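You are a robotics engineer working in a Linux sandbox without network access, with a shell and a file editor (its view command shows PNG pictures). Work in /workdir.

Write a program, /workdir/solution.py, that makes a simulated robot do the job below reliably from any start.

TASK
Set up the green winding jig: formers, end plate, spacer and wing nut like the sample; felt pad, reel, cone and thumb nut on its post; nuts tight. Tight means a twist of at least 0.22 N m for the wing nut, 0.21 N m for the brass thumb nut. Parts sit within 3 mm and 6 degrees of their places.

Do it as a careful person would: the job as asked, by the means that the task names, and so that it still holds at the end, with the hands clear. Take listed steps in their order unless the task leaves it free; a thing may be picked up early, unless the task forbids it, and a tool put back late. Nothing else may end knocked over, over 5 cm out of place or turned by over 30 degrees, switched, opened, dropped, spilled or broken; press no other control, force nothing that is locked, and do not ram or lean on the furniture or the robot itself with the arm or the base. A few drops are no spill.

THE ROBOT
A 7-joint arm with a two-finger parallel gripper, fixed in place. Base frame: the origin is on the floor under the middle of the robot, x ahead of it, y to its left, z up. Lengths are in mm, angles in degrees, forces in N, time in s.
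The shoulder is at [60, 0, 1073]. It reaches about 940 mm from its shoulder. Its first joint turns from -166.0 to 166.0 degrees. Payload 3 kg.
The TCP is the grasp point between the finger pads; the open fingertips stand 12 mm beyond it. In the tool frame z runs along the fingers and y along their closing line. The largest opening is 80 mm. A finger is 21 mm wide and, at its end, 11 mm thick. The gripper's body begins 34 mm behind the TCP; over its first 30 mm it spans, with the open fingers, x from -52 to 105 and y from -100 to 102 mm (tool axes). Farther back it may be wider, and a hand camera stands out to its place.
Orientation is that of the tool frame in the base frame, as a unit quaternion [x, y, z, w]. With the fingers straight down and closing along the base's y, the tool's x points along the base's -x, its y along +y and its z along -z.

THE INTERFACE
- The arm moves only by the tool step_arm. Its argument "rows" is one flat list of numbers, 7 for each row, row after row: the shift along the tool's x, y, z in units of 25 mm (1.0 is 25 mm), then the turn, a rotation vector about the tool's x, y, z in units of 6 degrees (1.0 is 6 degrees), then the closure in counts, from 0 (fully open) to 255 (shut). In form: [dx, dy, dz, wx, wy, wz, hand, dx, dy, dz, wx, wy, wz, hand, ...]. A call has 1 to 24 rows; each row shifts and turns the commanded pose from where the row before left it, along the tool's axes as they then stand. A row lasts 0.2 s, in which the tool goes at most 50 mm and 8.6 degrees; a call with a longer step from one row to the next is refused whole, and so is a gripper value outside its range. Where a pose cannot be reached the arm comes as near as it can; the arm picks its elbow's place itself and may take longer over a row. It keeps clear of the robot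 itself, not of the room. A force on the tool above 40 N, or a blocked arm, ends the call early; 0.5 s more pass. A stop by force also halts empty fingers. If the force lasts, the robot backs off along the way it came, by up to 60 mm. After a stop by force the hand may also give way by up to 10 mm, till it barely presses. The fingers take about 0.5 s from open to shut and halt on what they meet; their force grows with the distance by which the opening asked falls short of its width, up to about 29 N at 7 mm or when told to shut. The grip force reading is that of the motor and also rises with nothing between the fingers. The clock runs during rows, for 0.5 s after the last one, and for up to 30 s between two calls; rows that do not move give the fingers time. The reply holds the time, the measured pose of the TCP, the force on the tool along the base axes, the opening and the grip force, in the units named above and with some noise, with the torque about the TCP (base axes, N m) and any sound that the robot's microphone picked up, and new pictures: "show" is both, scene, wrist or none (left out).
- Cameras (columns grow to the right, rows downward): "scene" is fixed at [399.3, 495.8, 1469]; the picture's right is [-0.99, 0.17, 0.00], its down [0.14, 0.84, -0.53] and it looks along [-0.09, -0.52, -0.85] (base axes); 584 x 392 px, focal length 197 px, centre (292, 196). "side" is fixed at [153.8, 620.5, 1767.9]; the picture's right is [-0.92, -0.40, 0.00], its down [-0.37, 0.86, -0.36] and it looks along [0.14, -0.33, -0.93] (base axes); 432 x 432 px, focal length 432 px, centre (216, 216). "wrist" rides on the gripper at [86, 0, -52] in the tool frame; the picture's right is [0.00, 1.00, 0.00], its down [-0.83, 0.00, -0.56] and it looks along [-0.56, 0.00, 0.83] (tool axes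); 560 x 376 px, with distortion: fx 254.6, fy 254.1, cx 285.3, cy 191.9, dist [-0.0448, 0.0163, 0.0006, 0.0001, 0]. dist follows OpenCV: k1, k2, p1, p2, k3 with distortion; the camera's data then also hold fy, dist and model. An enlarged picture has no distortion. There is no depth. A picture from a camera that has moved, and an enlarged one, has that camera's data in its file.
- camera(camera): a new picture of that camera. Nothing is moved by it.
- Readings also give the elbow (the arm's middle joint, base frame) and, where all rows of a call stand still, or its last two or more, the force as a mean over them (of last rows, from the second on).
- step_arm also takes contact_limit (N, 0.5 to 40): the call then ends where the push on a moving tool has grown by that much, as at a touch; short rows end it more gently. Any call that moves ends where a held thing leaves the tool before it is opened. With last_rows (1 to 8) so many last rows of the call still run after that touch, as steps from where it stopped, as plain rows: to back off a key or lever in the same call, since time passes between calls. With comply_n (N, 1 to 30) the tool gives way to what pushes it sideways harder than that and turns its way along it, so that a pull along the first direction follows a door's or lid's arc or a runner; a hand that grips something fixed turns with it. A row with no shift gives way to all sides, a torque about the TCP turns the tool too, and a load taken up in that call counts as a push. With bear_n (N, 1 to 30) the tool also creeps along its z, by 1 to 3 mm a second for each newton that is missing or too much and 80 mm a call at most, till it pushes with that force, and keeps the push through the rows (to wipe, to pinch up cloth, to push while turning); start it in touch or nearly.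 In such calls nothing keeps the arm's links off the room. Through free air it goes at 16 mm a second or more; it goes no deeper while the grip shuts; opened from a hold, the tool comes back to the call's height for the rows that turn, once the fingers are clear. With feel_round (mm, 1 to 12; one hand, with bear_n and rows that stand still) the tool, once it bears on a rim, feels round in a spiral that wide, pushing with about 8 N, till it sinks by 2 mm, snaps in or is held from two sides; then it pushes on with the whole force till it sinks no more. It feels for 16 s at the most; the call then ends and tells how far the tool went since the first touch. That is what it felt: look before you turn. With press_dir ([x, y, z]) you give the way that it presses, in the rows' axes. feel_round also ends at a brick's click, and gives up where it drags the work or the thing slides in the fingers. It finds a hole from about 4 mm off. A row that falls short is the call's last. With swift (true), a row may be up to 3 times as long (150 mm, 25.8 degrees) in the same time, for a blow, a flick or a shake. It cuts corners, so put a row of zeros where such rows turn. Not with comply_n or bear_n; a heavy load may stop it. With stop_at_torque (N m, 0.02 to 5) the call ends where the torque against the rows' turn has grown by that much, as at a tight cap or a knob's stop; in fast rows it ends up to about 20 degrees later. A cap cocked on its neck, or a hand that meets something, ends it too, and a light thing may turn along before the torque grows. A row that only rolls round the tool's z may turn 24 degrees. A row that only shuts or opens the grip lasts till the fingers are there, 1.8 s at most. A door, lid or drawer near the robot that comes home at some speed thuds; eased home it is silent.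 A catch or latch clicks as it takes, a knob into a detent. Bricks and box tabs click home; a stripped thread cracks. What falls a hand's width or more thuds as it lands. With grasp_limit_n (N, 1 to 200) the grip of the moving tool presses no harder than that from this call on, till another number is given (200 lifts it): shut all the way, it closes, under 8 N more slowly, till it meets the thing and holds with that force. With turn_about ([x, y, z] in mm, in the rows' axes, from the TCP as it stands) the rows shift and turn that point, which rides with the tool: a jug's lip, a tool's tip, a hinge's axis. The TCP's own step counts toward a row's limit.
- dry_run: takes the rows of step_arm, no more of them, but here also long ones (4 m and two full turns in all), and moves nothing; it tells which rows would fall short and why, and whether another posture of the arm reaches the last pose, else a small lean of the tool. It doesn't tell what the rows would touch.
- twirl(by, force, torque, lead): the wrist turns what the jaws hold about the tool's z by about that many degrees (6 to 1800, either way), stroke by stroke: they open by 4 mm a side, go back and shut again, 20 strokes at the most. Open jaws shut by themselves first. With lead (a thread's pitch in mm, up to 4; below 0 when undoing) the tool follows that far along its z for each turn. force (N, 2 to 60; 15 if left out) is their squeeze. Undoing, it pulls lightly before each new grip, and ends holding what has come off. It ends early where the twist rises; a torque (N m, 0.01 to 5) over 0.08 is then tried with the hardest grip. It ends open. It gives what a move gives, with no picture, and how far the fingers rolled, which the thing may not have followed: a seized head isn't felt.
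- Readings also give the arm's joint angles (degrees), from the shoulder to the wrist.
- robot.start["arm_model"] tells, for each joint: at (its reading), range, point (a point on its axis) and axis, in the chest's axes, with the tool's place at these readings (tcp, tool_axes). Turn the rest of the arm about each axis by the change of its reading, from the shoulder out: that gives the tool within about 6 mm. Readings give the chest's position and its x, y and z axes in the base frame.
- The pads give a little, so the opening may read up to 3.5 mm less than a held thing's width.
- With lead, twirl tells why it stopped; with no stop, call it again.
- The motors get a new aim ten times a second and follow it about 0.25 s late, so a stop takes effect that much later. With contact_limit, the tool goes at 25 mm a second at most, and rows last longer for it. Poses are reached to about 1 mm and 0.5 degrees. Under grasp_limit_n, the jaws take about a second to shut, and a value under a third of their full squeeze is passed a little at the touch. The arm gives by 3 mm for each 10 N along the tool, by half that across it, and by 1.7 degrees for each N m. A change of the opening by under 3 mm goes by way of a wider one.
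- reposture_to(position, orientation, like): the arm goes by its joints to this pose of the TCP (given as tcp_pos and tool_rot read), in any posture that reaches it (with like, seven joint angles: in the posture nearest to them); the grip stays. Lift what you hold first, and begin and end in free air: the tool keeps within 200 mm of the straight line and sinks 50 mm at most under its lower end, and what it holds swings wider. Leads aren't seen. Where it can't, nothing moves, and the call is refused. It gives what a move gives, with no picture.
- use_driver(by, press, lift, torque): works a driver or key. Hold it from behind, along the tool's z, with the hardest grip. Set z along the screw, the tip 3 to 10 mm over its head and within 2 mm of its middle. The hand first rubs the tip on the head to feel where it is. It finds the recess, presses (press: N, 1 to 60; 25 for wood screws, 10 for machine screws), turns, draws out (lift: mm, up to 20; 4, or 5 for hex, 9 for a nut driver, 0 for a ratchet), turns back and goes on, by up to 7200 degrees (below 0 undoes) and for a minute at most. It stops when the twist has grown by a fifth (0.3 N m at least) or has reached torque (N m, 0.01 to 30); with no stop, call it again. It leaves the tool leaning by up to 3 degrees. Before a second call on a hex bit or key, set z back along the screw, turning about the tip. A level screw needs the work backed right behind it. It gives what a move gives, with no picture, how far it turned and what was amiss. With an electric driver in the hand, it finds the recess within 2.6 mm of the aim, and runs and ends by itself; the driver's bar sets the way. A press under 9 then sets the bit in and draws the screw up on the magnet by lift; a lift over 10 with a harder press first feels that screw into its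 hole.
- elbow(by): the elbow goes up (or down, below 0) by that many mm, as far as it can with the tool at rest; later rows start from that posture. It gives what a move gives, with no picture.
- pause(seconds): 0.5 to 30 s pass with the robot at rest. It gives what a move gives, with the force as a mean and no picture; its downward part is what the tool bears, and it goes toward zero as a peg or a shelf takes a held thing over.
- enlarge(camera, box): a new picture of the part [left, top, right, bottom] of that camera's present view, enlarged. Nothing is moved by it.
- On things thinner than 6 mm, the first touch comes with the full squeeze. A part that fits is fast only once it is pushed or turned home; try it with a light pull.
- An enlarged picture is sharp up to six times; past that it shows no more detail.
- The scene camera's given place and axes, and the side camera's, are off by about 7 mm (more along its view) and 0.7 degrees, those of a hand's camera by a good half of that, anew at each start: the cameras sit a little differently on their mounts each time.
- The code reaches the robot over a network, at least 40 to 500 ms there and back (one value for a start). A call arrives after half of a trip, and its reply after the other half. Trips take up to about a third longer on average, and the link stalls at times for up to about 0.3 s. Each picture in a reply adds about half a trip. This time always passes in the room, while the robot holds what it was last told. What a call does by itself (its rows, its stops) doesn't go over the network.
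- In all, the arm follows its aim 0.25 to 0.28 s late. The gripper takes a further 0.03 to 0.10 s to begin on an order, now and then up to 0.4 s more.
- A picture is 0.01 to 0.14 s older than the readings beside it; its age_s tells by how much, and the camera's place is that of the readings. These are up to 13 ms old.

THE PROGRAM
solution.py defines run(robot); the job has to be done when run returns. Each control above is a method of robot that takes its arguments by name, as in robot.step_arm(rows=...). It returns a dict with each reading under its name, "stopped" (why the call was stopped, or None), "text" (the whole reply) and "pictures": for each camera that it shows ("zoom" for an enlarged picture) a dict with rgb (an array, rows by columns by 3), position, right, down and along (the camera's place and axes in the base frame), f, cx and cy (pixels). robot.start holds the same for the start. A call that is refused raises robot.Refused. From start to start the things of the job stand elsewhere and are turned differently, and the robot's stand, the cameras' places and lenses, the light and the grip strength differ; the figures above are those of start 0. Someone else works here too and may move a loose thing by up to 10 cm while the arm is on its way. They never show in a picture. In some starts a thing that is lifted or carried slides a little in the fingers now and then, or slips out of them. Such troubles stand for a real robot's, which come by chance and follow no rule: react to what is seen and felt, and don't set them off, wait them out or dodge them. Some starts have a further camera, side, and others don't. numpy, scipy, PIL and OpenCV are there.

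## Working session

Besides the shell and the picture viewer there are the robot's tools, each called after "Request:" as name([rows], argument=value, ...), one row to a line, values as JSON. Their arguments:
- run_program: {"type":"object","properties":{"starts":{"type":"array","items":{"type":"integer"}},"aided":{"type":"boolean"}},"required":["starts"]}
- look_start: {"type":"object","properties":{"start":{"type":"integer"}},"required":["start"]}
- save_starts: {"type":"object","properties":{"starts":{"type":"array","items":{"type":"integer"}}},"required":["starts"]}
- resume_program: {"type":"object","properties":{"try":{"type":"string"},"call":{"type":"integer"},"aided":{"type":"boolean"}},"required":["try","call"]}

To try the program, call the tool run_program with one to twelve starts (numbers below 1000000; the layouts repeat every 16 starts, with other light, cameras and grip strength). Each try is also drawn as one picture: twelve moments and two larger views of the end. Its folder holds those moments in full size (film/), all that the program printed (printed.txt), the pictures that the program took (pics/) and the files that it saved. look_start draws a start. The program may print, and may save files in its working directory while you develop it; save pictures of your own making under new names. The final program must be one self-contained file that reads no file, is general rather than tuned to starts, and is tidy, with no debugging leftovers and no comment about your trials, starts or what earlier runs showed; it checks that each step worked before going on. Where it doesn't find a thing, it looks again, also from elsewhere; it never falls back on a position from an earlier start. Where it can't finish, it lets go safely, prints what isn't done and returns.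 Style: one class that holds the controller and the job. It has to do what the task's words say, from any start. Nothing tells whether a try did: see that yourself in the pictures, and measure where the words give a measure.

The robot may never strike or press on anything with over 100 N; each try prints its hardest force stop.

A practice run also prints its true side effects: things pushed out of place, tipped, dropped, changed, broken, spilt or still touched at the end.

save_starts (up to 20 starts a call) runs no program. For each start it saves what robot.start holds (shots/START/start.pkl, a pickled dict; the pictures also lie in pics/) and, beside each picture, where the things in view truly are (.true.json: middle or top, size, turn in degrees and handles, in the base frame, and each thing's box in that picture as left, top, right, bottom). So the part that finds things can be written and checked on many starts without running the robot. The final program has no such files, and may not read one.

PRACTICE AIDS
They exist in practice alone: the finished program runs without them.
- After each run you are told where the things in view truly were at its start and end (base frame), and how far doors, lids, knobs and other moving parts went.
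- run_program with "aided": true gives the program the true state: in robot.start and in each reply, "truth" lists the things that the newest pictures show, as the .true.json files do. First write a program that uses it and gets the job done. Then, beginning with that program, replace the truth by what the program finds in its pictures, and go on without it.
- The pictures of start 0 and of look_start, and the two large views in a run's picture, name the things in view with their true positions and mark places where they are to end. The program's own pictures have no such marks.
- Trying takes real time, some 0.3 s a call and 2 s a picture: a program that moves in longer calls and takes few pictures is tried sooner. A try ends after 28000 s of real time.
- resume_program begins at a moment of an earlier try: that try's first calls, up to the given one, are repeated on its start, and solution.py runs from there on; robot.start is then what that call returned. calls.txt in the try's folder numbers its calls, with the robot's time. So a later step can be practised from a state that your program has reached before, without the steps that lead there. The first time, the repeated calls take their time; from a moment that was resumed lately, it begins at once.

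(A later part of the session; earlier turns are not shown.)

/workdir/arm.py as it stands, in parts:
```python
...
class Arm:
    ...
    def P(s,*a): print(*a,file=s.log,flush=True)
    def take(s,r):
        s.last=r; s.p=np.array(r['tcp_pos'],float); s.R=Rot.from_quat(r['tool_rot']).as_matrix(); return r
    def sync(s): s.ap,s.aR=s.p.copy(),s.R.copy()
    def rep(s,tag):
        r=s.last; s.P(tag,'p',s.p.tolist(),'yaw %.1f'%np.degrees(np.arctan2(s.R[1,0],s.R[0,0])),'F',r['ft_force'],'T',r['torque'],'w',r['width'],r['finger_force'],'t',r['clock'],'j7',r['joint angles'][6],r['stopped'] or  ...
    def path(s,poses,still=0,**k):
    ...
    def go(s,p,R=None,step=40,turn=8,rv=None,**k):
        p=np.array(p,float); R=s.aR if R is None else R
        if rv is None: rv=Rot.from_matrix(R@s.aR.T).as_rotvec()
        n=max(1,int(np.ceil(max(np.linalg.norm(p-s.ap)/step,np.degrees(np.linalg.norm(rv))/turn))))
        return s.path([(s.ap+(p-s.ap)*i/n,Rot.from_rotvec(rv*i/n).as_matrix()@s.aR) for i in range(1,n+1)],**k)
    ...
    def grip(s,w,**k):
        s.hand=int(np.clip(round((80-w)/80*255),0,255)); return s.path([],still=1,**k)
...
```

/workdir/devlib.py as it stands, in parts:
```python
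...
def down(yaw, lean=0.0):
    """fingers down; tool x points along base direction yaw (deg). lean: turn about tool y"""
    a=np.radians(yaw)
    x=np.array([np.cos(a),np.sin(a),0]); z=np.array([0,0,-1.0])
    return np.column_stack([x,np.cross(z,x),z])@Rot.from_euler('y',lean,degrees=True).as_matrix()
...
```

```bash
cd /workdir; cut -c1-190 runs/014_start29/log.txt
```

```text
start p [351.5, 341.4, 873.1] yaw -135.1 F [-1.3, -1.5, 2.6] T [0.01, -0.02, 0.05] w 29.0 19.7 t 250.5 j7 7.6  
feel p [353.3, 342.0, 867.6] yaw -135.1 F [1.4, 0.0, -0.8] T [0.04, -0.05, 0.02] w 29.0 20.1 t 253.3 j7 8.1 stopped in row 4: it sank and bears again, or is held from two sides; the commande
      [([352.0, 341.0, 856.0], 107.0, 0)]
bear p [353.2, 342.0, 867.6] yaw -135.1 F [-0.5, -0.6, 2.7] T [-0.04, 0.01, 0.02] w 29.0 20.1 t 254.6 j7 8.2  
back p [353.8, 341.3, 864.4] yaw 14.9 F [0.5, -2.7, 2.6] T [0.02, -0.08, -0.14] w 29.0 20.0 t 257.8 j7 -137.8  
      [([352.0, 341.0, 856.0], 110.0, 0)]
j7 [9.1, 8.4, 38.5, 146.5, -11.0, 27.9, -137.8]
turn0 p [352.2, 341.0, 864.0] yaw -118.5 F [-3.7, -4.0, 2.2] T [0.03, -0.07, -0.05] w 28.2 18.9 t 260.1 j7 -8.0  
      [([352.0, 341.0, 856.0], -15.0, 0)]
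 regrip p [353.4, 341.1, 864.2] yaw 15.1 F [-0.4, -2.6, 0.4] T [0.0, -0.01, -0.03] w 29.0 20.3 t 266.3 j7 -137.7  
turn1 p [351.6, 339.8, 863.7] yaw -119.2 F [-5.3, -6.6, 2.1] T [-0.05, 0.02, 0.07] w 29.0 20.7 t 268.7 j7 -7.3  
      [([352.0, 341.0, 855.0], -149.0, 0)]
 regrip p [354.4, 341.5, 862.9] yaw 14.9 F [2.4, -4.9, 1.0] T [-0.05, -0.03, 0.0] w 28.2 20.9 t 275.0 j7 -137.0  
turn2 p [351.0, 338.8, 862.5] yaw -119.2 F [-6.4, -12.1, 1.6] T [-0.09, -0.04, 0.0] w 28.2 20.6 t 276.7 j7 -7.2  
      [([352.0, 341.0, 855.0], 76.0, 0)]
 regrip p [354.0, 341.6, 862.6] yaw 14.6 F [1.9, -5.1, 1.0] T [-0.06, 0.0, 0.01] w 28.7 20.4 t 281.8 j7 -136.1  
turn3 p [352.6, 342.0, 862.2] yaw -119.1 F [-0.8, -4.1, -0.1] T [-0.05, -0.03, -0.04] w 28.2 19.7 t 283.5 j7 -6.8  
 regrip p [354.0, 341.6, 862.1] yaw 14.7 F [0.9, -7.0, 1.3] T [-0.08, -0.04, 0.0] w 28.7 20.5 t 288.8 j7 -136.3  
turn4 p [353.0, 342.2, 861.6] yaw -119.1 F [-2.1, -4.0, 0.8] T [-0.03, -0.04, 0.02] w 28.5 19.9 t 290.6 j7 -7.0  
 regrip p [354.8, 341.6, 861.5] yaw 14.6 F [3.3, -4.6, 1.0] T [-0.08, -0.02, 0.01] w 28.7 20.0 t 295.5 j7 -135.9  
turn5 p [352.3, 341.3, 860.9] yaw -119.2 F [-4.0, -4.6, 0.6] T [0.01, -0.07, -0.04] w 27.9 19.9 t 297.2 j7 -6.9  
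 regrip p [354.4, 341.5, 861.1] yaw 14.8 F [0.6, -6.7, 3.7] T [-0.09, -0.01, -0.01] w 28.7 19.6 t 302.2 j7 -136.1  
turn6 p [352.3, 341.2, 860.9] yaw -119.1 F [-2.3, -5.7, 1.3] T [-0.02, -0.04, -0.02] w 28.4 20.1 t 303.9 j7 -6.7  
 regrip p [354.2, 341.5, 861.4] yaw 14.8 F [1.4, -6.6, -0.3] T [-0.12, 0.0, 0.01] w 28.7 20.4 t 308.9 j7 -136.3  
turn7 p [352.9, 342.3, 860.7] yaw -119.0 F [-0.6, -4.0, 0.5] T [-0.09, -0.16, -0.02] w 28.1 19.8 t 310.6 j7 -6.7  
 regrip p [354.1, 341.4, 860.7] yaw 14.6 F [1.6, -7.5, 0.5] T [-0.06, -0.01, -0.02] w 29.1 19.7 t 315.5 j7 -135.6  
turn8 p [352.9, 342.0, 859.9] yaw -119.0 F [-1.9, -4.7, 0.6] T [0.0, 0.02, -0.03] w 28.3 20.6 t 317.2 j7 -6.9  
 regrip p [354.3, 341.4, 859.8] yaw 14.8 F [1.7, -7.0, 1.7] T [-0.09, -0.03, 0.03] w 28.7 20.3 t 322.2 j7 -135.9  
turn9 p [352.2, 340.9, 859.0] yaw -119.0 F [-4.6, -8.2, 1.7] T [-0.08, -0.08, -0.03] w 28.1 20.2 t 323.9 j7 -6.7  
 regrip p [354.1, 341.3, 859.0] yaw 14.9 F [1.4, -5.5, 0.5] T [0.01, 0.02, 0.01] w 28.9 20.1 t 328.8 j7 -135.7  
turn10 p [353.0, 342.2, 858.4] yaw -119.3 F [-3.3, -3.4, 2.1] T [-0.09, 0.06, -0.05] w 28.3 19.9 t 330.6 j7 -6.6  
 regrip p [354.1, 341.2, 859.1] yaw 14.6 F [1.5, -7.1, 1.4] T [-0.11, -0.05, -0.01] w 28.8 19.8 t 335.9 j7 -135.5  
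turn11 p [352.7, 341.5, 858.2] yaw -119.2 F [-1.6, -5.3, -0.1] T [0.02, 0.0, 0.03] w 28.1 19.7 t 337.7 j7 -6.5  
 regrip p [354.7, 341.5, 857.9] yaw 14.6 F [1.4, -6.8, 0.2] T [-0.01, -0.01, 0.0] w 28.8 20.1 t 342.6 j7 -135.2  
turn12 p [352.0, 340.9, 857.7] yaw -119.2 F [-4.7, -9.4, 3.0] T [-0.17, -0.13, 0.03] w 27.9 20.3 t 344.4 j7 -6.4  
 regrip p [354.3, 341.5, 857.8] yaw 14.6 F [2.3, -5.4, 0.0] T [-0.01, 0.03, 0.0] w 28.7 20.4 t 349.3 j7 -134.9  
turn13 p [352.6, 341.8, 857.4] yaw -119.1 F [-2.8, -6.6, 2.0] T [0.06, -0.08, 0.0] w 28.0 20.2 t 351.1 j7 -6.5  
 regrip p [354.2, 341.6, 857.7] yaw 14.8 F [0.3, -7.3, 0.5] T [0.0, 0.01, 0.01] w 28.7 19.9 t 356.0 j7 -135.2  
turn14 p [353.0, 342.1, 857.0] yaw -119.2 F [-1.5, -5.5, 0.5] T [-0.07, -0.02, 0.0] w 28.0 20.2 t 357.7 j7 -6.0  
 regrip p [354.4, 341.4, 856.8] yaw 14.8 F [0.8, -6.8, 0.3] T [-0.08, 0.03, -0.01] w 28.9 20.2 t 362.6 j7 -134.6  
turn15 p [352.5, 341.1, 856.1] yaw -119.2 F [-2.4, -6.8, 1.3] T [0.07, 0.01, -0.05] w 28.3 20.1 t 364.4 j7 -5.7  
 regrip p [354.8, 341.6, 856.4] yaw 14.7 F [2.1, -7.7, 0.1] T [-0.04, 0.04, 0.0] w 28.8 20.2 t 369.4 j7 -134.6  
turn16 p [352.4, 343.0, 855.9] yaw -98.1 F [-0.9, 0.9, -0.2] T [0.04, -0.08, -0.05] w 28.8 19.6 t 371.2 j7 -26.7 stopped in row 6: the torque grew by the amount asked; the commanded pose is 
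      [([352.0, 341.0, 849.0], 92.0, 0)]
regrip p [351.8, 340.6, 857.4] yaw 15.1 F [-0.8, -0.9, 1.4] T [-0.01, -0.08, -0.01] w 28.2 20.4 t 376.8 j7 -135.1  
  s p [351.8, 340.7, 857.4] yaw 12.5 F [-0.2, -0.4, 1.1] T [0.13, -0.01, 0.19] w 28.6 19.4 t 377.8 j7 -132.6  
  s p [351.7, 340.7, 857.3] yaw 9.6 F [-0.5, 0.0, -0.2] T [-0.02, 0.03, 0.25] w 28.3 19.6 t 378.8 j7 -129.9  
  s p [351.7, 340.7, 857.3] yaw 6.4 F [-0.4, 0.7, -0.1] T [-0.02, -0.01, 0.14] w 29.0 20.3 t 379.8 j7 -126.9  
  s p [351.7, 340.7, 857.3] yaw 3.4 F [0.0, -0.8, 0.3] T [-0.02, 0.04, 0.17] w 28.9 19.6 t 380.7 j7 -124.0  
  s p [351.7, 340.7, 857.3] yaw 0.3 F [-0.4, 0.0, -0.2] T [0.02, -0.04, 0.13] w 28.9 20.5 t 381.7 j7 -121.2  
      [([352.0, 341.0, 849.0], 91.0, 0)]
  s p [351.6, 340.7, 857.3] yaw -2.6 F [0.0, 0.3, 0.3] T [-0.07, 0.0, 0.04] w 28.6 20.2 t 382.8 j7 -118.4  
  s p [351.6, 340.8, 857.3] yaw -5.7 F [-0.4, 0.4, -0.7] T [-0.01, -0.02, 0.05] w 28.5 20.3 t 383.8 j7 -115.4  
  s p [351.6, 340.8, 857.3] yaw -9.1 F [-0.4, 0.8, -0.2] T [0.01, 0.01, 0.02] w 28.2 19.7 t 384.7 j7 -112.2  
  s p [351.6, 340.8, 857.3] yaw -11.8 F [-0.8, -0.8, 0.3] T [0.14, -0.03, 0.03] w 28.1 19.9 t 385.7 j7 -109.7  
  s p [351.4, 341.0, 857.1] yaw -14.7 F [0.0, 1.1, 0.7] T [-0.03, -0.01, 0.18] w 28.1 20.2 t 386.7 j7 -106.5  
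      [([352.0, 341.0, 849.0], 91.0, 0)]
  s p [351.3, 341.1, 857.1] yaw -17.4 F [0.5, 1.2, -0.4] T [-0.04, 0.0, 0.2] w 28.2 20.0 t 387.8 j7 -103.9  
  s p [351.4, 341.0, 857.1] yaw -20.3 F [0.8, 4.4, -0.5] T [-0.07, 0.05, 0.18] w 28.7 19.7 t 388.7 j7 -101.3  
  s p [351.6, 341.0, 857.1] yaw -23.8 F [0.5, -0.4, 2.1] T [-0.08, 0.09, 0.13] w 28.6 19.8 t 389.7 j7 -98.1  
  s p [351.5, 341.1, 857.1] yaw -26.9 F [-0.6, -0.2, 0.8] T [0.15, -0.04, 0.12] w 28.9 20.0 t 390.7 j7 -95.1  
  s p [351.5, 341.1, 857.2] yaw -29.8 F [0.7, 2.8, -0.1] T [-0.1, 0.02, 0.07] w 28.9 20.1 t 391.6 j7 -92.4  
      [([352.0, 341.0, 849.0], 91.0, 0)]
  s p [351.9, 340.9, 857.2] yaw -32.8 F [0.1, 0.3, -0.2] T [0.07, -0.05, 0.12] w 28.9 20.0 t 392.7 j7 -89.4  
  s p [351.9, 341.0, 857.2] yaw -35.7 F [-0.7, -0.8, 0.4] T [-0.07, 0.04, 0.05] w 28.7 20.1 t 393.7 j7 -86.6  
  s p [351.9, 341.0, 857.2] yaw -38.6 F [-0.7, 0.1, 0.5] T [0.1, -0.07, 0.04] w 28.2 19.7 t 394.7 j7 -83.7  
  s p [351.9, 340.9, 857.2] yaw -41.7 F [-0.9, -1.5, 1.9] T [0.09, -0.03, -0.02] w 28.3 19.8 t 395.6 j7 -80.9  
  s p [351.8, 341.0, 857.1] yaw -44.6 F [-0.1, 0.1, -1.0] T [0.08, -0.05, 0.21] w 28.3 20.2 t 396.6 j7 -78.1  
      [([352.0, 341.0, 849.0], 91.0, 0)]
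  s p [351.7, 341.2, 857.1] yaw -47.6 F [0.0, 0.8, -0.1] T [-0.09, 0.03, 0.2] w 28.4 19.8 t 397.7 j7 -75.2  
  s p [351.8, 341.1, 857.1] yaw -50.4 F [1.0, 0.3, 0.0] T [-0.01, 0.0, 0.25] w 28.6 19.6 t 398.7 j7 -72.5  
  s p [351.7, 341.3, 857.1] yaw -53.6 F [-0.3, 1.0, 0.4] T [0.01, 0.0, 0.22] w 28.4 20.0 t 399.7 j7 -69.5  
  s p [351.8, 341.2, 857.1] yaw -56.8 F [-0.8, 0.7, -0.2] T [-0.02, 0.03, 0.06] w 28.6 20.4 t 400.6 j7 -66.4  
  s p [351.8, 341.2, 857.1] yaw -59.5 F [0.7, 0.2, 0.8] T [0.03, 0.05, 0.09] w 28.6 20.3 t 401.6 j7 -63.8  
      [([352.0, 341.0, 849.0], 90.0, 0)]
  s p [351.8, 341.3, 857.0] yaw -62.6 F [0.8, -0.1, 0.6] T [-0.1, 0.09, 0.02] w 28.6 19.4 t 402.7 j7 -60.8  
  s p [351.7, 341.5, 857.1] yaw -65.7 F [3.3, 1.2, 0.0] T [0.07, 0.03, 0.04] w 28.8 20.2 t 403.7 j7 -57.8  
  s p [351.9, 341.2, 857.1] yaw -69.1 F [2.0, 1.9, -0.1] T [-0.03, -0.1, -0.04] w 28.7 20.0 t 404.6 j7 -53.8  
  s p [351.8, 341.3, 857.1] yaw -72.0 F [3.2, 2.1, -0.7] T [0.0, -0.03, 0.01] w 28.4 20.0 t 405.6 j7 -51.0  
  s p [351.9, 341.3, 857.2] yaw -74.5 F [2.3, 1.2, 0.7] T [-0.01, -0.01, 0.19] w 28.3 19.6 t 406.6 j7 -48.6  
      [([352.0, 341.0, 849.0], 90.0, 0)]
      [([352.0, 341.0, 849.0], 90.0, 0)]
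```

```bash
cd /workdir; tail -2 runs/014_start29/calls.txt; cat > solution.py <<'E'
import sys; sys.path.insert(0,'/workdir')
from arm import *
def tr(a): a.P('     ',[(t['centre'],t['yaw'],t['tilt']) for t in a.r.camera(camera='wrist')['truth'] if 'thumb' in t['name']])
def roll(a,deg,step=24,**k): return a.go(a.ap,rv=np.array([0,0,-np.radians(deg)]),turn=step-.01,**k)
def run(robot):
    a=Arm(robot); a.rep('start')
    for step in (2.5,8):
      for T in (.25,.3,.35,.4,.5,.6):
        a.grip(38); a.go([*PO,857.5],down(15)); a.grip(0)
        r=roll(a,57,step=step,stop_at_torque=T); a.rep('step %s T %s'%(step,T)); tr(a)
    a.grip(40)
E
true
```

```text
305 407.7 s step_arm
306 407.7 s camera
```

Request:
resume_program(try="014_start29", call=306, aided=true)

```text
start 29: the program ran to its end; ended at 504 s after 61 calls; force stops 0; side effects: none; picture: runs/015_start29/film.png
truly, at the start (base frame, mm): largest former middle [599.0, 107.0, 767.0], turned -51.0 degrees; large former middle [429.0, 237.0, 767.0], turned 104.0 degrees; small former middle [665.0, 29.0, 767.0], turned -58.0 degrees; smallest former middle [566.0, 217.0, 767.0], turned -50.0 degrees; end plate middle [448.0, 420.0, 765.0], turned 9.0 degrees; aluminium spacer middle [315.0, 256.0, 768.0], turned 38.0 degrees; red felt pad middle [652.0, 199.0, 764.0], turned -45.0 degrees; copper reel middle [556.0, 334.0, 782.0], turned -138.0 degrees; black cone middle [350.0, 527.0, 768.0], turned 57.0 degrees; wing nut middle [522.0, 148.0, 768.0], turned 157.0 degrees; brass thumb nut middle [91.0, 525.0, 767.0], turned 105.0 degrees
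truly, at the end (base frame, mm): largest former middle [599.0, 107.0, 767.0], turned -51.0 degrees; large former middle [429.0, 237.0, 767.0], turned 104.0 degrees; small former middle [665.0, 29.0, 767.0], turned -58.0 degrees; smallest former middle [566.0, 217.0, 767.0], turned -50.0 degrees; end plate middle [448.0, 420.0, 765.0], turned 9.0 degrees; aluminium spacer middle [315.0, 256.0, 768.0], turned 38.0 degrees; copper reel middle [352.0, 341.0, 810.0], turned -133.0 degrees; black cone middle [352.0, 341.0, 834.0], turned 59.0 degrees; wing nut middle [522.0, 148.0, 768.0], turned 157.0 degrees; brass thumb nut middle [352.0, 341.0, 849.0], turned 88.0 degrees; cone holder middle [191.0, 502.0, 768.0], turned 45.0 degrees; parts tray middle [424.0, 636.0, 772.0], turned 135.0 degrees; plastic tub middle [608.0, 523.0, 803.0], turned 135.0 degrees; sample former set middle [159.0, 605.0, 823.0], turned -45.0 degrees
```

```bash
cd /workdir; cut -c1-190 runs/015_start29/log.txt
```

```text
start p [352.1, 342.5, 857.5] yaw -96.0 F [0.4, -0.5, 1.2] T [0.02, -0.01, 0.0] w 39.9 0.0 t 410.9 j7 -28.5  
step 2.5 T 0.25 p [351.5, 340.7, 857.6] yaw 14.3 F [-0.2, 0.7, 0.8] T [0.19, -0.05, 0.05] w 28.3 20.1 t 417.5 j7 -134.0 stopped in row 2: the torque grew by the amount asked; the commanded p
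      [([352.0, 341.0, 849.0], 92.0, 0)]
step 2.5 T 0.3 p [352.0, 340.8, 857.6] yaw 14.4 F [-0.1, -0.4, 0.4] T [0.06, 0.0, 0.08] w 28.3 19.6 t 421.7 j7 -134.0 stopped in row 2: the torque grew by the amount asked; the commanded pos
      [([352.0, 341.0, 849.0], 92.0, 0)]
step 2.5 T 0.35 p [351.7, 341.3, 857.0] yaw -41.7 F [0.3, 1.1, 0.2] T [0.09, -0.07, 0.09] w 28.3 19.9 t 430.9 j7 -81.0  
      [([352.0, 341.0, 849.0], 91.0, 0)]
step 2.5 T 0.4 p [351.4, 341.6, 857.3] yaw -41.9 F [1.1, 2.3, 0.1] T [-0.19, 0.06, -0.08] w 28.0 20.6 t 442.0 j7 -80.5  
      [([352.0, 341.0, 849.0], 90.0, 0)]
step 2.5 T 0.5 p [351.2, 341.6, 857.1] yaw -41.9 F [-0.2, 0.3, 0.7] T [0.11, -0.04, 0.01] w 28.1 20.4 t 451.8 j7 -79.9  
      [([352.0, 341.0, 849.0], 90.0, 0)]
step 2.5 T 0.6 p [351.2, 341.6, 857.4] yaw -42.1 F [-0.4, 0.0, -1.1] T [-0.03, 0.06, -0.01] w 28.0 20.0 t 462.4 j7 -80.3  
      [([352.0, 341.0, 849.0], 89.0, 0)]
step 8 T 0.25 p [351.4, 341.7, 856.9] yaw -42.2 F [0.1, 1.4, 0.4] T [0.05, -0.03, -0.04] w 28.3 19.7 t 469.6 j7 -79.9  
      [([352.0, 341.0, 849.0], 89.0, 0)]
step 8 T 0.3 p [351.1, 340.6, 857.1] yaw 12.7 F [-1.5, -0.9, 1.0] T [-0.04, -0.08, 0.13] w 28.1 20.1 t 474.7 j7 -132.0 stopped in row 2: the torque grew by the amount asked; the commanded po
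      [([352.0, 341.0, 849.0], 89.0, 0)]
step 8 T 0.35 p [351.7, 341.2, 857.0] yaw -42.6 F [-1.5, -1.4, 1.0] T [0.02, 0.01, -0.01] w 28.5 19.4 t 480.5 j7 -79.8  
      [([352.0, 341.0, 849.0], 89.0, 0)]
step 8 T 0.4 p [351.3, 341.4, 857.1] yaw -42.7 F [-1.0, -0.3, -0.5] T [-0.01, 0.01, -0.06] w 28.3 20.0 t 488.1 j7 -79.1  
      [([352.0, 341.0, 849.0], 89.0, 0)]
step 8 T 0.5 p [351.7, 341.2, 857.3] yaw -42.5 F [0.7, 0.5, 0.2] T [-0.04, 0.07, -0.12] w 28.5 20.4 t 495.4 j7 -79.5  
      [([352.0, 341.0, 849.0], 88.0, 0)]
step 8 T 0.6 p [351.8, 341.0, 857.1] yaw -42.6 F [0.3, -0.3, 0.0] T [0.09, -0.01, -0.06] w 28.3 20.2 t 502.6 j7 -79.6  
      [([352.0, 341.0, 849.0], 88.0, 0)]
```

```bash
cd /workdir; grep -n " 369\.\| 371\.\| 364\." runs/014_start29/calls.txt; cat > solution.py <<'E'
import sys; sys.path.insert(0,'/workdir')
from arm import *
def tr(a): return [(t['yaw']) for t in a.last.get('truth',[]) if 'thumb' in t['name']]
def roll(a,deg,step=24,**k): return a.go(a.ap,rv=np.array([0,0,-np.radians(deg)]),turn=step-.01,**k)
def run(robot):
    a=Arm(robot); a.rep('start')
    a.grip(38); a.go([*PO,857.5],down(15)); a.go(a.ap+np.append(PO-a.p[:2],0)); a.grip(0)
    for i in range(55):
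        roll(a,2.5); a.rep('%s'%tr(a))
    a.grip(40)
E
true
```

```text
259:259 364.4 s step_arm
263:263 369.4 s step_arm
264:264 371.2 s step_arm
265:265 371.3 s camera
```

Request:
resume_program(try="014_start29", call=263, aided=true)

```text
start 29: the program ran to its end; ended at 418 s after 60 calls; force stops 0; side effects: none; picture: runs/016_start29/film.png
truly, at the start (base frame, mm): largest former middle [599.0, 107.0, 767.0], turned -51.0 degrees; large former middle [429.0, 237.0, 767.0], turned 104.0 degrees; small former middle [665.0, 29.0, 767.0], turned -58.0 degrees; smallest former middle [566.0, 217.0, 767.0], turned -50.0 degrees; end plate middle [448.0, 420.0, 765.0], turned 9.0 degrees; aluminium spacer middle [315.0, 256.0, 768.0], turned 38.0 degrees; red felt pad middle [652.0, 199.0, 764.0], turned -45.0 degrees; copper reel middle [556.0, 334.0, 782.0], turned -138.0 degrees; black cone middle [350.0, 527.0, 768.0], turned 57.0 degrees; wing nut middle [522.0, 148.0, 768.0], turned 157.0 degrees; brass thumb nut middle [91.0, 525.0, 767.0], turned 105.0 degrees
truly, at the end (base frame, mm): largest former middle [599.0, 107.0, 767.0], turned -51.0 degrees; large former middle [429.0, 237.0, 767.0], turned 104.0 degrees; small former middle [665.0, 29.0, 767.0], turned -58.0 degrees; smallest former middle [566.0, 217.0, 767.0], turned -50.0 degrees; end plate middle [448.0, 420.0, 765.0], turned 9.0 degrees; aluminium spacer middle [315.0, 256.0, 768.0], turned 38.0 degrees; copper reel middle [352.0, 341.0, 810.0], turned -133.0 degrees; black cone middle [352.0, 341.0, 834.0], turned 59.0 degrees; wing nut middle [522.0, 148.0, 768.0], turned 157.0 degrees; brass thumb nut middle [352.0, 341.0, 849.0],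 turned 102.0 degrees; cone holder middle [191.0, 502.0, 768.0], turned 45.0 degrees; parts tray middle [424.0, 636.0, 772.0], turned 135.0 degrees; plastic tub middle [608.0, 523.0, 803.0], turned 135.0 degrees; sample former set middle [159.0, 605.0, 823.0], turned -45.0 degrees
```

```bash
cd /workdir; cut -c1-190 runs/016_start29/log.txt
```

```text
start p [354.5, 341.3, 855.7] yaw 14.6 F [0.6, -7.4, 0.5] T [-0.04, -0.04, 0.07] w 29.3 19.8 t 370.1 j7 -133.7  
[-137.0] p [352.2, 340.8, 857.8] yaw 12.6 F [2.9, -3.5, -0.5] T [0.01, -0.03, 0.02] w 28.5 20.0 t 374.8 j7 -132.8  
[-140.0] p [352.2, 340.8, 857.8] yaw 10.6 F [2.6, -3.2, -0.2] T [-0.02, 0.01, -0.04] w 28.5 20.3 t 375.6 j7 -130.8  
[-142.0] p [352.2, 340.8, 857.8] yaw 7.8 F [1.2, -2.6, 1.0] T [-0.03, 0.0, -0.02] w 28.5 19.8 t 376.4 j7 -128.2  
[-145.0] p [352.2, 340.8, 857.8] yaw 5.0 F [3.6, -3.1, 0.0] T [0.0, -0.01, 0.01] w 28.5 19.7 t 377.2 j7 -125.6  
[-147.0] p [352.2, 340.8, 857.8] yaw 3.0 F [2.8, -3.6, 0.4] T [-0.01, -0.03, 0.01] w 28.5 19.7 t 377.9 j7 -123.6  
[-150.0] p [352.2, 340.8, 857.8] yaw 0.2 F [-0.7, -2.7, 1.4] T [-0.03, -0.03, 0.0] w 28.5 20.0 t 378.7 j7 -120.9  
[-152.0] p [352.2, 340.8, 857.8] yaw -2.1 F [0.0, -3.5, 0.9] T [0.02, -0.04, 0.02] w 28.5 20.4 t 379.5 j7 -118.8  
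[-155.0] p [352.2, 340.8, 857.8] yaw -4.6 F [0.5, -2.6, 0.7] T [0.04, -0.03, 0.05] w 28.5 20.7 t 380.3 j7 -116.4  
[-157.0] p [352.2, 340.8, 857.8] yaw -7.2 F [0.8, -3.8, 0.1] T [0.03, 0.01, 0.0] w 28.5 20.4 t 381.1 j7 -113.9  
[-160.0] p [352.2, 340.8, 857.8] yaw -9.8 F [0.4, -3.7, 0.6] T [0.02, -0.05, 0.01] w 28.5 19.6 t 381.8 j7 -111.5  
[-162.0] p [352.2, 340.8, 857.8] yaw -12.4 F [-0.1, -3.1, 0.9] T [0.02, -0.04, 0.01] w 28.5 20.1 t 382.6 j7 -108.9  
[-165.0] p [352.2, 340.8, 857.7] yaw -14.6 F [-0.4, -3.2, 1.1] T [-0.02, -0.04, 0.0] w 28.5 20.6 t 383.4 j7 -106.8  
[-167.0] p [352.2, 340.8, 857.7] yaw -17.2 F [2.1, -2.9, 0.7] T [0.05, -0.04, -0.02] w 28.5 20.0 t 384.1 j7 -104.2  
[-170.0] p [352.2, 340.8, 857.7] yaw -19.7 F [2.9, -2.9, 0.4] T [0.0, 0.04, -0.01] w 28.5 20.1 t 384.9 j7 -101.8  
[-172.0] p [352.2, 340.8, 857.7] yaw -22.5 F [2.6, -2.6, -0.5] T [0.01, 0.01, 0.04] w 28.5 20.2 t 385.7 j7 -99.2  
[-175.0] p [352.2, 340.8, 857.7] yaw -24.6 F [3.3, -2.4, 0.5] T [0.01, 0.02, 0.0] w 28.5 20.3 t 386.4 j7 -97.1  
[-177.0] p [352.2, 340.9, 857.7] yaw -27.0 F [-0.8, -2.3, 0.8] T [0.01, -0.03, 0.02] w 28.5 19.7 t 387.2 j7 -94.8  
[-180.0] p [352.2, 340.9, 857.7] yaw -29.8 F [2.7, -2.1, 1.3] T [-0.02, 0.0, 0.03] w 28.5 19.7 t 388.0 j7 -92.1  
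[178.0] p [352.2, 340.9, 857.7] yaw -32.0 F [0.4, -3.9, 1.1] T [0.02, -0.03, 0.05] w 28.5 20.1 t 388.8 j7 -89.9  
[175.0] p [352.2, 340.9, 857.7] yaw -34.9 F [1.1, -2.9, 0.7] T [0.03, -0.03, 0.0] w 28.5 20.4 t 389.6 j7 -87.6  
[173.0] p [352.2, 340.9, 857.7] yaw -37.2 F [-0.9, -4.0, 0.7] T [-0.01, -0.05, 0.01] w 28.5 20.1 t 390.3 j7 -85.3  
[170.0] p [352.2, 340.9, 857.7] yaw -40.0 F [-0.4, -4.2, 1.0] T [0.01, -0.04, 0.0] w 28.5 19.2 t 391.1 j7 -82.7  
[168.0] p [352.2, 340.9, 857.6] yaw -42.2 F [0.6, -3.5, 1.1] T [0.05, 0.0, 0.06] w 28.5 19.9 t 391.9 j7 -80.5  
[165.0] p [352.2, 340.9, 857.6] yaw -44.5 F [-0.4, -3.6, 1.2] T [0.01, -0.03, 0.01] w 28.5 19.9 t 392.6 j7 -78.2  
[163.0] p [352.2, 340.9, 857.6] yaw -47.2 F [-1.2, -3.9, 1.4] T [0.04, -0.07, -0.03] w 28.5 20.2 t 393.4 j7 -75.6  
[160.0] p [352.2, 340.9, 857.6] yaw -49.9 F [0.0, -3.0, 0.7] T [0.03, -0.01, 0.05] w 28.5 20.1 t 394.2 j7 -73.0  
[158.0] p [352.2, 340.9, 857.6] yaw -52.2 F [2.2, -3.6, 0.8] T [-0.04, -0.01, 0.02] w 28.5 20.0 t 395.0 j7 -70.7  
[155.0] p [352.2, 340.9, 857.6] yaw -54.7 F [2.3, -3.4, -0.2] T [-0.01, -0.03, -0.02] w 28.5 19.9 t 395.8 j7 -68.3  
[153.0] p [352.2, 340.9, 857.6] yaw -57.2 F [3.7, -3.4, -0.4] T [-0.02, 0.0, 0.03] w 28.5 20.5 t 396.5 j7 -65.8  
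[150.0] p [352.2, 340.9, 857.6] yaw -60.0 F [2.9, -3.6, -0.2] T [0.01, 0.01, 0.03] w 28.5 19.9 t 397.3 j7 -63.1  
[148.0] p [352.2, 340.9, 857.6] yaw -62.1 F [2.4, -3.3, -0.7] T [0.03, -0.02, 0.02] w 28.5 20.3 t 398.1 j7 -61.0  
[146.0] p [352.2, 340.9, 857.6] yaw -64.5 F [-1.0, -4.1, -0.7] T [0.01, 0.02, 0.01] w 28.5 19.2 t 398.8 j7 -58.6  
[143.0] p [352.2, 340.9, 857.5] yaw -67.3 F [-0.3, -2.4, -0.2] T [0.05, -0.08, 0.0] w 28.5 20.1 t 399.6 j7 -56.5  
[140.0] p [352.2, 340.9, 857.5] yaw -70.0 F [0.3, -3.7, 0.6] T [-0.01, 0.0, -0.01] w 28.5 20.5 t 400.4 j7 -53.8  
[138.0] p [352.2, 340.9, 857.5] yaw -72.0 F [0.9, -3.2, 0.7] T [-0.03, -0.02, -0.02] w 28.5 19.9 t 401.2 j7 -51.7  
[136.0] p [352.2, 340.9, 857.5] yaw -74.4 F [0.2, -4.1, 0.1] T [-0.02, -0.02, 0.05] w 28.5 20.0 t 401.9 j7 -49.4  
[133.0] p [352.2, 340.9, 857.5] yaw -77.0 F [-0.1, -2.7, 1.1] T [0.01, -0.05, 0.05] w 28.5 20.3 t 402.7 j7 -47.0  
[130.0] p [352.2, 340.9, 857.5] yaw -79.7 F [-0.7, -3.9, -0.4] T [0.03, 0.0, 0.0] w 28.5 19.9 t 403.5 j7 -44.3  
[128.0] p [352.2, 340.9, 857.5] yaw -82.0 F [-0.4, -3.0, 0.4] T [-0.01, 0.03, -0.01] w 28.5 20.2 t 404.2 j7 -42.0  
[125.0] p [352.2, 340.9, 857.5] yaw -84.7 F [2.7, -3.9, -1.0] T [0.01, -0.02, 0.04] w 28.5 19.8 t 405.0 j7 -39.4  
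[123.0] p [352.2, 340.9, 857.5] yaw -87.4 F [3.0, -3.6, -0.2] T [0.0, -0.03, 0.03] w 28.5 20.2 t 405.8 j7 -37.1  
[121.0] p [352.2, 340.9, 857.5] yaw -89.5 F [2.5, -4.1, 0.5] T [0.01, 0.0, 0.07] w 28.5 20.1 t 406.6 j7 -35.0  
[118.0] p [352.2, 340.9, 857.5] yaw -92.3 F [1.8, -3.3, 0.2] T [-0.02, 0.02, 0.03] w 28.5 19.5 t 407.3 j7 -32.3  
[116.0] p [352.2, 340.9, 857.5] yaw -94.8 F [3.1, -3.0, 0.2] T [-0.05, 0.01, 0.06] w 28.5 20.0 t 408.1 j7 -30.0  
[113.0] p [352.2, 340.9, 857.4] yaw -97.3 F [2.0, -2.8, -0.2] T [0.04, 0.0, 0.04] w 28.5 20.3 t 408.9 j7 -27.5  
[111.0] p [352.3, 341.1, 857.4] yaw -99.8 F [0.4, -3.8, -0.1] T [0.04, -0.07, 0.07] w 28.5 20.0 t 409.7 j7 -25.0  
[111.0] p [352.3, 341.3, 857.8] yaw -102.0 F [0.0, -2.9, 0.2] T [0.0, 0.0, 0.07] w 28.5 19.8 t 410.4 j7 -22.8  
[108.0] p [352.3, 341.3, 857.9] yaw -104.6 F [3.4, 0.3, -0.4] T [-0.02, -0.05, 0.08] w 28.5 19.6 t 411.2 j7 -20.2  
[108.0] p [352.4, 341.4, 858.0] yaw -107.2 F [3.0, -0.5, 0.5] T [0.02, -0.02, 0.09] w 28.5 19.8 t 412.0 j7 -17.7  
[108.0] p [352.4, 341.4, 858.0] yaw -109.7 F [2.7, -0.1, -0.2] T [-0.04, -0.03, 0.05] w 28.5 20.1 t 412.8 j7 -15.2  
[108.0] p [352.5, 341.4, 858.1] yaw -112.2 F [3.0, -0.4, -0.5] T [0.0, 0.03, -0.02] w 28.4 20.0 t 413.5 j7 -13.2  
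[108.0] p [352.5, 341.4, 858.1] yaw -114.7 F [4.7, -0.5, 0.2] T [0.01, 0.01, 0.01] w 28.2 19.6 t 414.3 j7 -10.2  
[106.0] p [352.5, 341.4, 858.1] yaw -116.9 F [4.6, -0.2, 0.0] T [0.01, -0.03, 0.14] w 28.1 19.7 t 415.1 j7 -7.9  
[104.0] p [352.6, 341.4, 858.1] yaw -119.5 F [4.5, -0.1, -0.6] T [0.01, 0.02, 0.12] w 28.1 20.1 t 415.9 j7 -5.4  
[102.0] p [352.6, 341.4, 858.1] yaw -122.0 F [4.9, 0.1, -0.8] T [-0.05, -0.1, 0.12] w 28.1 19.6 t 416.6 j7 -3.4  
```

```bash
cd /workdir; tail -1 runs/016_start29/calls.txt; cat > solution.py <<'E'
import sys; sys.path.insert(0,'/workdir')
from arm import *
def tr(a): return [(t['yaw']) for t in a.last.get('truth',[]) if 'thumb' in t['name']]
def roll(a,deg,step=24,**k): return a.go(a.ap,rv=np.array([0,0,-np.radians(deg)]),turn=step-.01,**k)
def run(robot):
    a=Arm(robot); a.rep('start')
    for i in range(2):
        r=a.take(robot.twirl(by=360,lead=1.25,torque=.4)); a.rep('twirl %s %s %s'%(tr(a),r['fingers rolled'],r['strokes']))
    a.sync()
    a.grip(38); a.go([*PO,857],down(-45)); a.go(a.ap+np.append(PO-a.p[:2],0)); a.grip(0)
    for i in range(12):
        a.go(a.ap+a.aR[:,1]*.6); a.rep('push %s %s'%(tr(a),np.round(a.R.T@a.last['ft_force'],1)))
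        if np.linalg.norm(a.last['ft_force'])>30: break
    a.go([*PO,857])
    a.grip(40)
E
true
```

```text
323 417.6 s step_arm
```

Request:
resume_program(try="016_start29", call=323, aided=true)

```text
start 29: the program ran to its end; ended at 494 s after 20 calls; force stops 0; side effects: none; picture: runs/017_start29/film.png
truly, at the start (base frame, mm): largest former middle [599.0, 107.0, 767.0], turned -51.0 degrees; large former middle [429.0, 237.0, 767.0], turned 104.0 degrees; small former middle [665.0, 29.0, 767.0], turned -58.0 degrees; smallest former middle [566.0, 217.0, 767.0], turned -50.0 degrees; end plate middle [448.0, 420.0, 765.0], turned 9.0 degrees; aluminium spacer middle [315.0, 256.0, 768.0], turned 38.0 degrees; red felt pad middle [652.0, 199.0, 764.0], turned -45.0 degrees; copper reel middle [556.0, 334.0, 782.0], turned -138.0 degrees; black cone middle [350.0, 527.0, 768.0], turned 57.0 degrees; wing nut middle [522.0, 148.0, 768.0], turned 157.0 degrees; brass thumb nut middle [91.0, 525.0, 767.0], turned 105.0 degrees
truly, at the end (base frame, mm): largest former middle [599.0, 107.0, 767.0], turned -51.0 degrees; large former middle [429.0, 237.0, 767.0], turned 104.0 degrees; small former middle [665.0, 29.0, 767.0], turned -58.0 degrees; smallest former middle [566.0, 217.0, 767.0], turned -50.0 degrees; end plate middle [448.0, 420.0, 765.0], turned 9.0 degrees; aluminium spacer middle [315.0, 256.0, 768.0], turned 38.0 degrees; copper reel middle [352.0, 341.0, 810.0], turned -133.0 degrees; black cone middle [352.0, 341.0, 834.0], turned 58.0 degrees; wing nut middle [522.0, 148.0, 768.0], turned 157.0 degrees; brass thumb nut middle [352.0, 341.0, 849.0], turned 89.0 degrees; cone holder middle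 [191.0, 502.0, 768.0], turned 45.0 degrees; parts tray middle [424.0, 636.0, 772.0], turned 135.0 degrees; plastic tub middle [608.0, 523.0, 803.0], turned 135.0 degrees; sample former set middle [159.0, 605.0, 823.0], turned -45.0 degrees
```

```bash
cd /workdir; cut -c1-230 runs/017_start29/log.txt
```

```text
start p [351.9, 341.7, 857.9] yaw -122.3 F [-0.6, -0.7, -0.6] T [0.02, -0.02, 0.05] w 40.3 0.1 t 417.6 j7 -2.5  
twirl [90.0] 360.0 4 p [351.8, 340.5, 857.8] yaw -121.9 F [0.8, 0.1, 0.9] T [0.01, 0.01, -0.01] w 44.0 0.0 t 447.5 j7 -4.1  
twirl [89.0] 360.0 4 p [352.6, 341.7, 859.1] yaw -121.6 F [0.1, -0.6, -0.4] T [0.0, 0.02, 0.01] w 44.8 0.0 t 477.7 j7 -3.9  
push [89.0] [ 0.3  0.5 -2.1] p [351.3, 341.6, 856.8] yaw -44.9 F [-0.1, -0.6, 2.1] T [0.12, -0.05, -0.09] w 28.3 20.0 t 483.6 j7 -78.0  
push [89.0] [-0.8 -5.9 -0.6] p [351.3, 341.5, 856.8] yaw -44.9 F [3.6, 4.7, 0.6] T [-0.14, 0.09, -0.03] w 28.3 19.6 t 484.4 j7 -78.0  
push [89.0] [ 0.4 -3.7 -0. ] p [351.3, 341.5, 856.8] yaw -44.9 F [2.9, 2.4, 0.0] T [-0.08, 0.06, -0.07] w 28.3 20.1 t 485.2 j7 -78.0  
push [89.0] [-0.8 -9.8 -0.7] p [351.3, 341.5, 856.8] yaw -44.9 F [6.3, 7.5, 0.7] T [-0.08, 0.0, -0.02] w 28.3 20.1 t 486.0 j7 -78.0  
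push [89.0] [ -1.3 -10.2   0.7] p [351.3, 341.5, 856.8] yaw -44.9 F [6.3, 8.1, -0.7] T [0.17, -0.03, -0.03] w 28.3 20.1 t 486.8 j7 -78.1  
push [89.0] [-1.5 -7.8 -0.1] p [351.3, 341.5, 856.8] yaw -44.9 F [4.4, 6.6, 0.1] T [0.21, -0.09, -0.05] w 28.3 20.4 t 487.5 j7 -78.0  
push [89.0] [ -1.5 -12.7   0.4] p [351.3, 341.5, 856.8] yaw -44.9 F [7.9, 10.0, -0.3] T [0.2, -0.05, -0.02] w 28.3 20.7 t 488.3 j7 -78.1  
push [89.0] [ -2.2 -12.3   0.2] p [351.3, 341.5, 856.8] yaw -44.9 F [7.1, 10.3, -0.1] T [0.22, -0.07, -0.09] w 28.3 20.3 t 489.1 j7 -78.1  
push [89.0] [ -2.4 -18.2  -0. ] p [351.2, 341.5, 856.8] yaw -44.9 F [11.2, 14.6, 0.1] T [-0.06, 0.1, -0.06] w 28.3 20.2 t 489.9 j7 -78.1  
push [89.0] [ -2.7 -16.1   0.8] p [351.2, 341.4, 856.8] yaw -44.9 F [9.4, 13.3, -0.7] T [0.04, -0.06, -0.1] w 28.3 19.9 t 490.6 j7 -78.1  
push [89.0] [ -1.1 -19.7   1. ] p [351.2, 341.4, 856.8] yaw -44.9 F [13.1, 14.7, -0.9] T [-0.1, 0.06, 0.03] w 28.3 19.9 t 491.4 j7 -78.1  
push [89.0] [ -1.9 -20.6   1.5] p [351.2, 341.4, 856.8] yaw -44.9 F [13.2, 15.9, -1.4] T [-0.06, -0.05, -0.03] w 28.3 20.1 t 492.2 j7 -78.1  
```

```bash
cd /workdir; cat > solution.py <<'E'
import sys; sys.path.insert(0,'/workdir')
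from arm import *
def tr(a): return [(t['yaw']) for t in a.last.get('truth',[]) if 'thumb' in t['name']]
C=np.array([351.7,341.2,0])
def pose(yaw,ox,oy,z): R=down(yaw); return C+[0,0,z]+R@[ox,oy,0],R
def run(robot):
    a=Arm(robot); a.rep('start')
    for ox in (6,-6):
        a.grip(40); p,R=pose(-20,ox,0,857); a.go(p,R); a.go(a.ap+p-a.p); e=a.ap-p; a.grip(0); a.rep('grip %s'%tr(a))
        for i in range(1,21):
            p,R=pose(-20-3*i,ox,0,857); a.go(p+e,R); a.rep('%s %s %s'%(ox,tr(a),np.round(a.R.T@a.last['ft_force'],1)))
    a.grip(40)
E
true
```

```text
(no output)
```

Request:
resume_program(try="016_start29", call=323, aided=true)

```text
start 29: the program ran to its end; ended at 465 s after 49 calls; force stops 0; side effects: none; picture: runs/018_start29/film.png
truly, at the start (base frame, mm): largest former middle [599.0, 107.0, 767.0], turned -51.0 degrees; large former middle [429.0, 237.0, 767.0], turned 104.0 degrees; small former middle [665.0, 29.0, 767.0], turned -58.0 degrees; smallest former middle [566.0, 217.0, 767.0], turned -50.0 degrees; end plate middle [448.0, 420.0, 765.0], turned 9.0 degrees; aluminium spacer middle [315.0, 256.0, 768.0], turned 38.0 degrees; red felt pad middle [652.0, 199.0, 764.0], turned -45.0 degrees; copper reel middle [556.0, 334.0, 782.0], turned -138.0 degrees; black cone middle [350.0, 527.0, 768.0], turned 57.0 degrees; wing nut middle [522.0, 148.0, 768.0], turned 157.0 degrees; brass thumb nut middle [91.0, 525.0, 767.0], turned 105.0 degrees
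truly, at the end (base frame, mm): largest former middle [599.0, 107.0, 767.0], turned -51.0 degrees; large former middle [429.0, 237.0, 767.0], turned 104.0 degrees; small former middle [665.0, 29.0, 767.0], turned -58.0 degrees; smallest former middle [566.0, 217.0, 767.0], turned -50.0 degrees; end plate middle [448.0, 420.0, 765.0], turned 9.0 degrees; aluminium spacer middle [315.0, 256.0, 768.0], turned 38.0 degrees; copper reel middle [352.0, 341.0, 810.0], turned -133.0 degrees; black cone middle [352.0, 341.0, 834.0], turned 58.0 degrees; wing nut middle [522.0, 148.0, 768.0], turned 157.0 degrees; brass thumb nut middle [352.0, 341.0, 849.0], turned 90.0 degrees; cone holder middle [191.0, 502.0, 768.0], turned 45.0 degrees; parts tray middle [424.0, 636.0, 772.0], turned 135.0 degrees; plastic tub middle [608.0, 523.0, 803.0], turned 135.0 degrees; sample former set middle [159.0, 605.0, 823.0], turned -45.0 degrees
```

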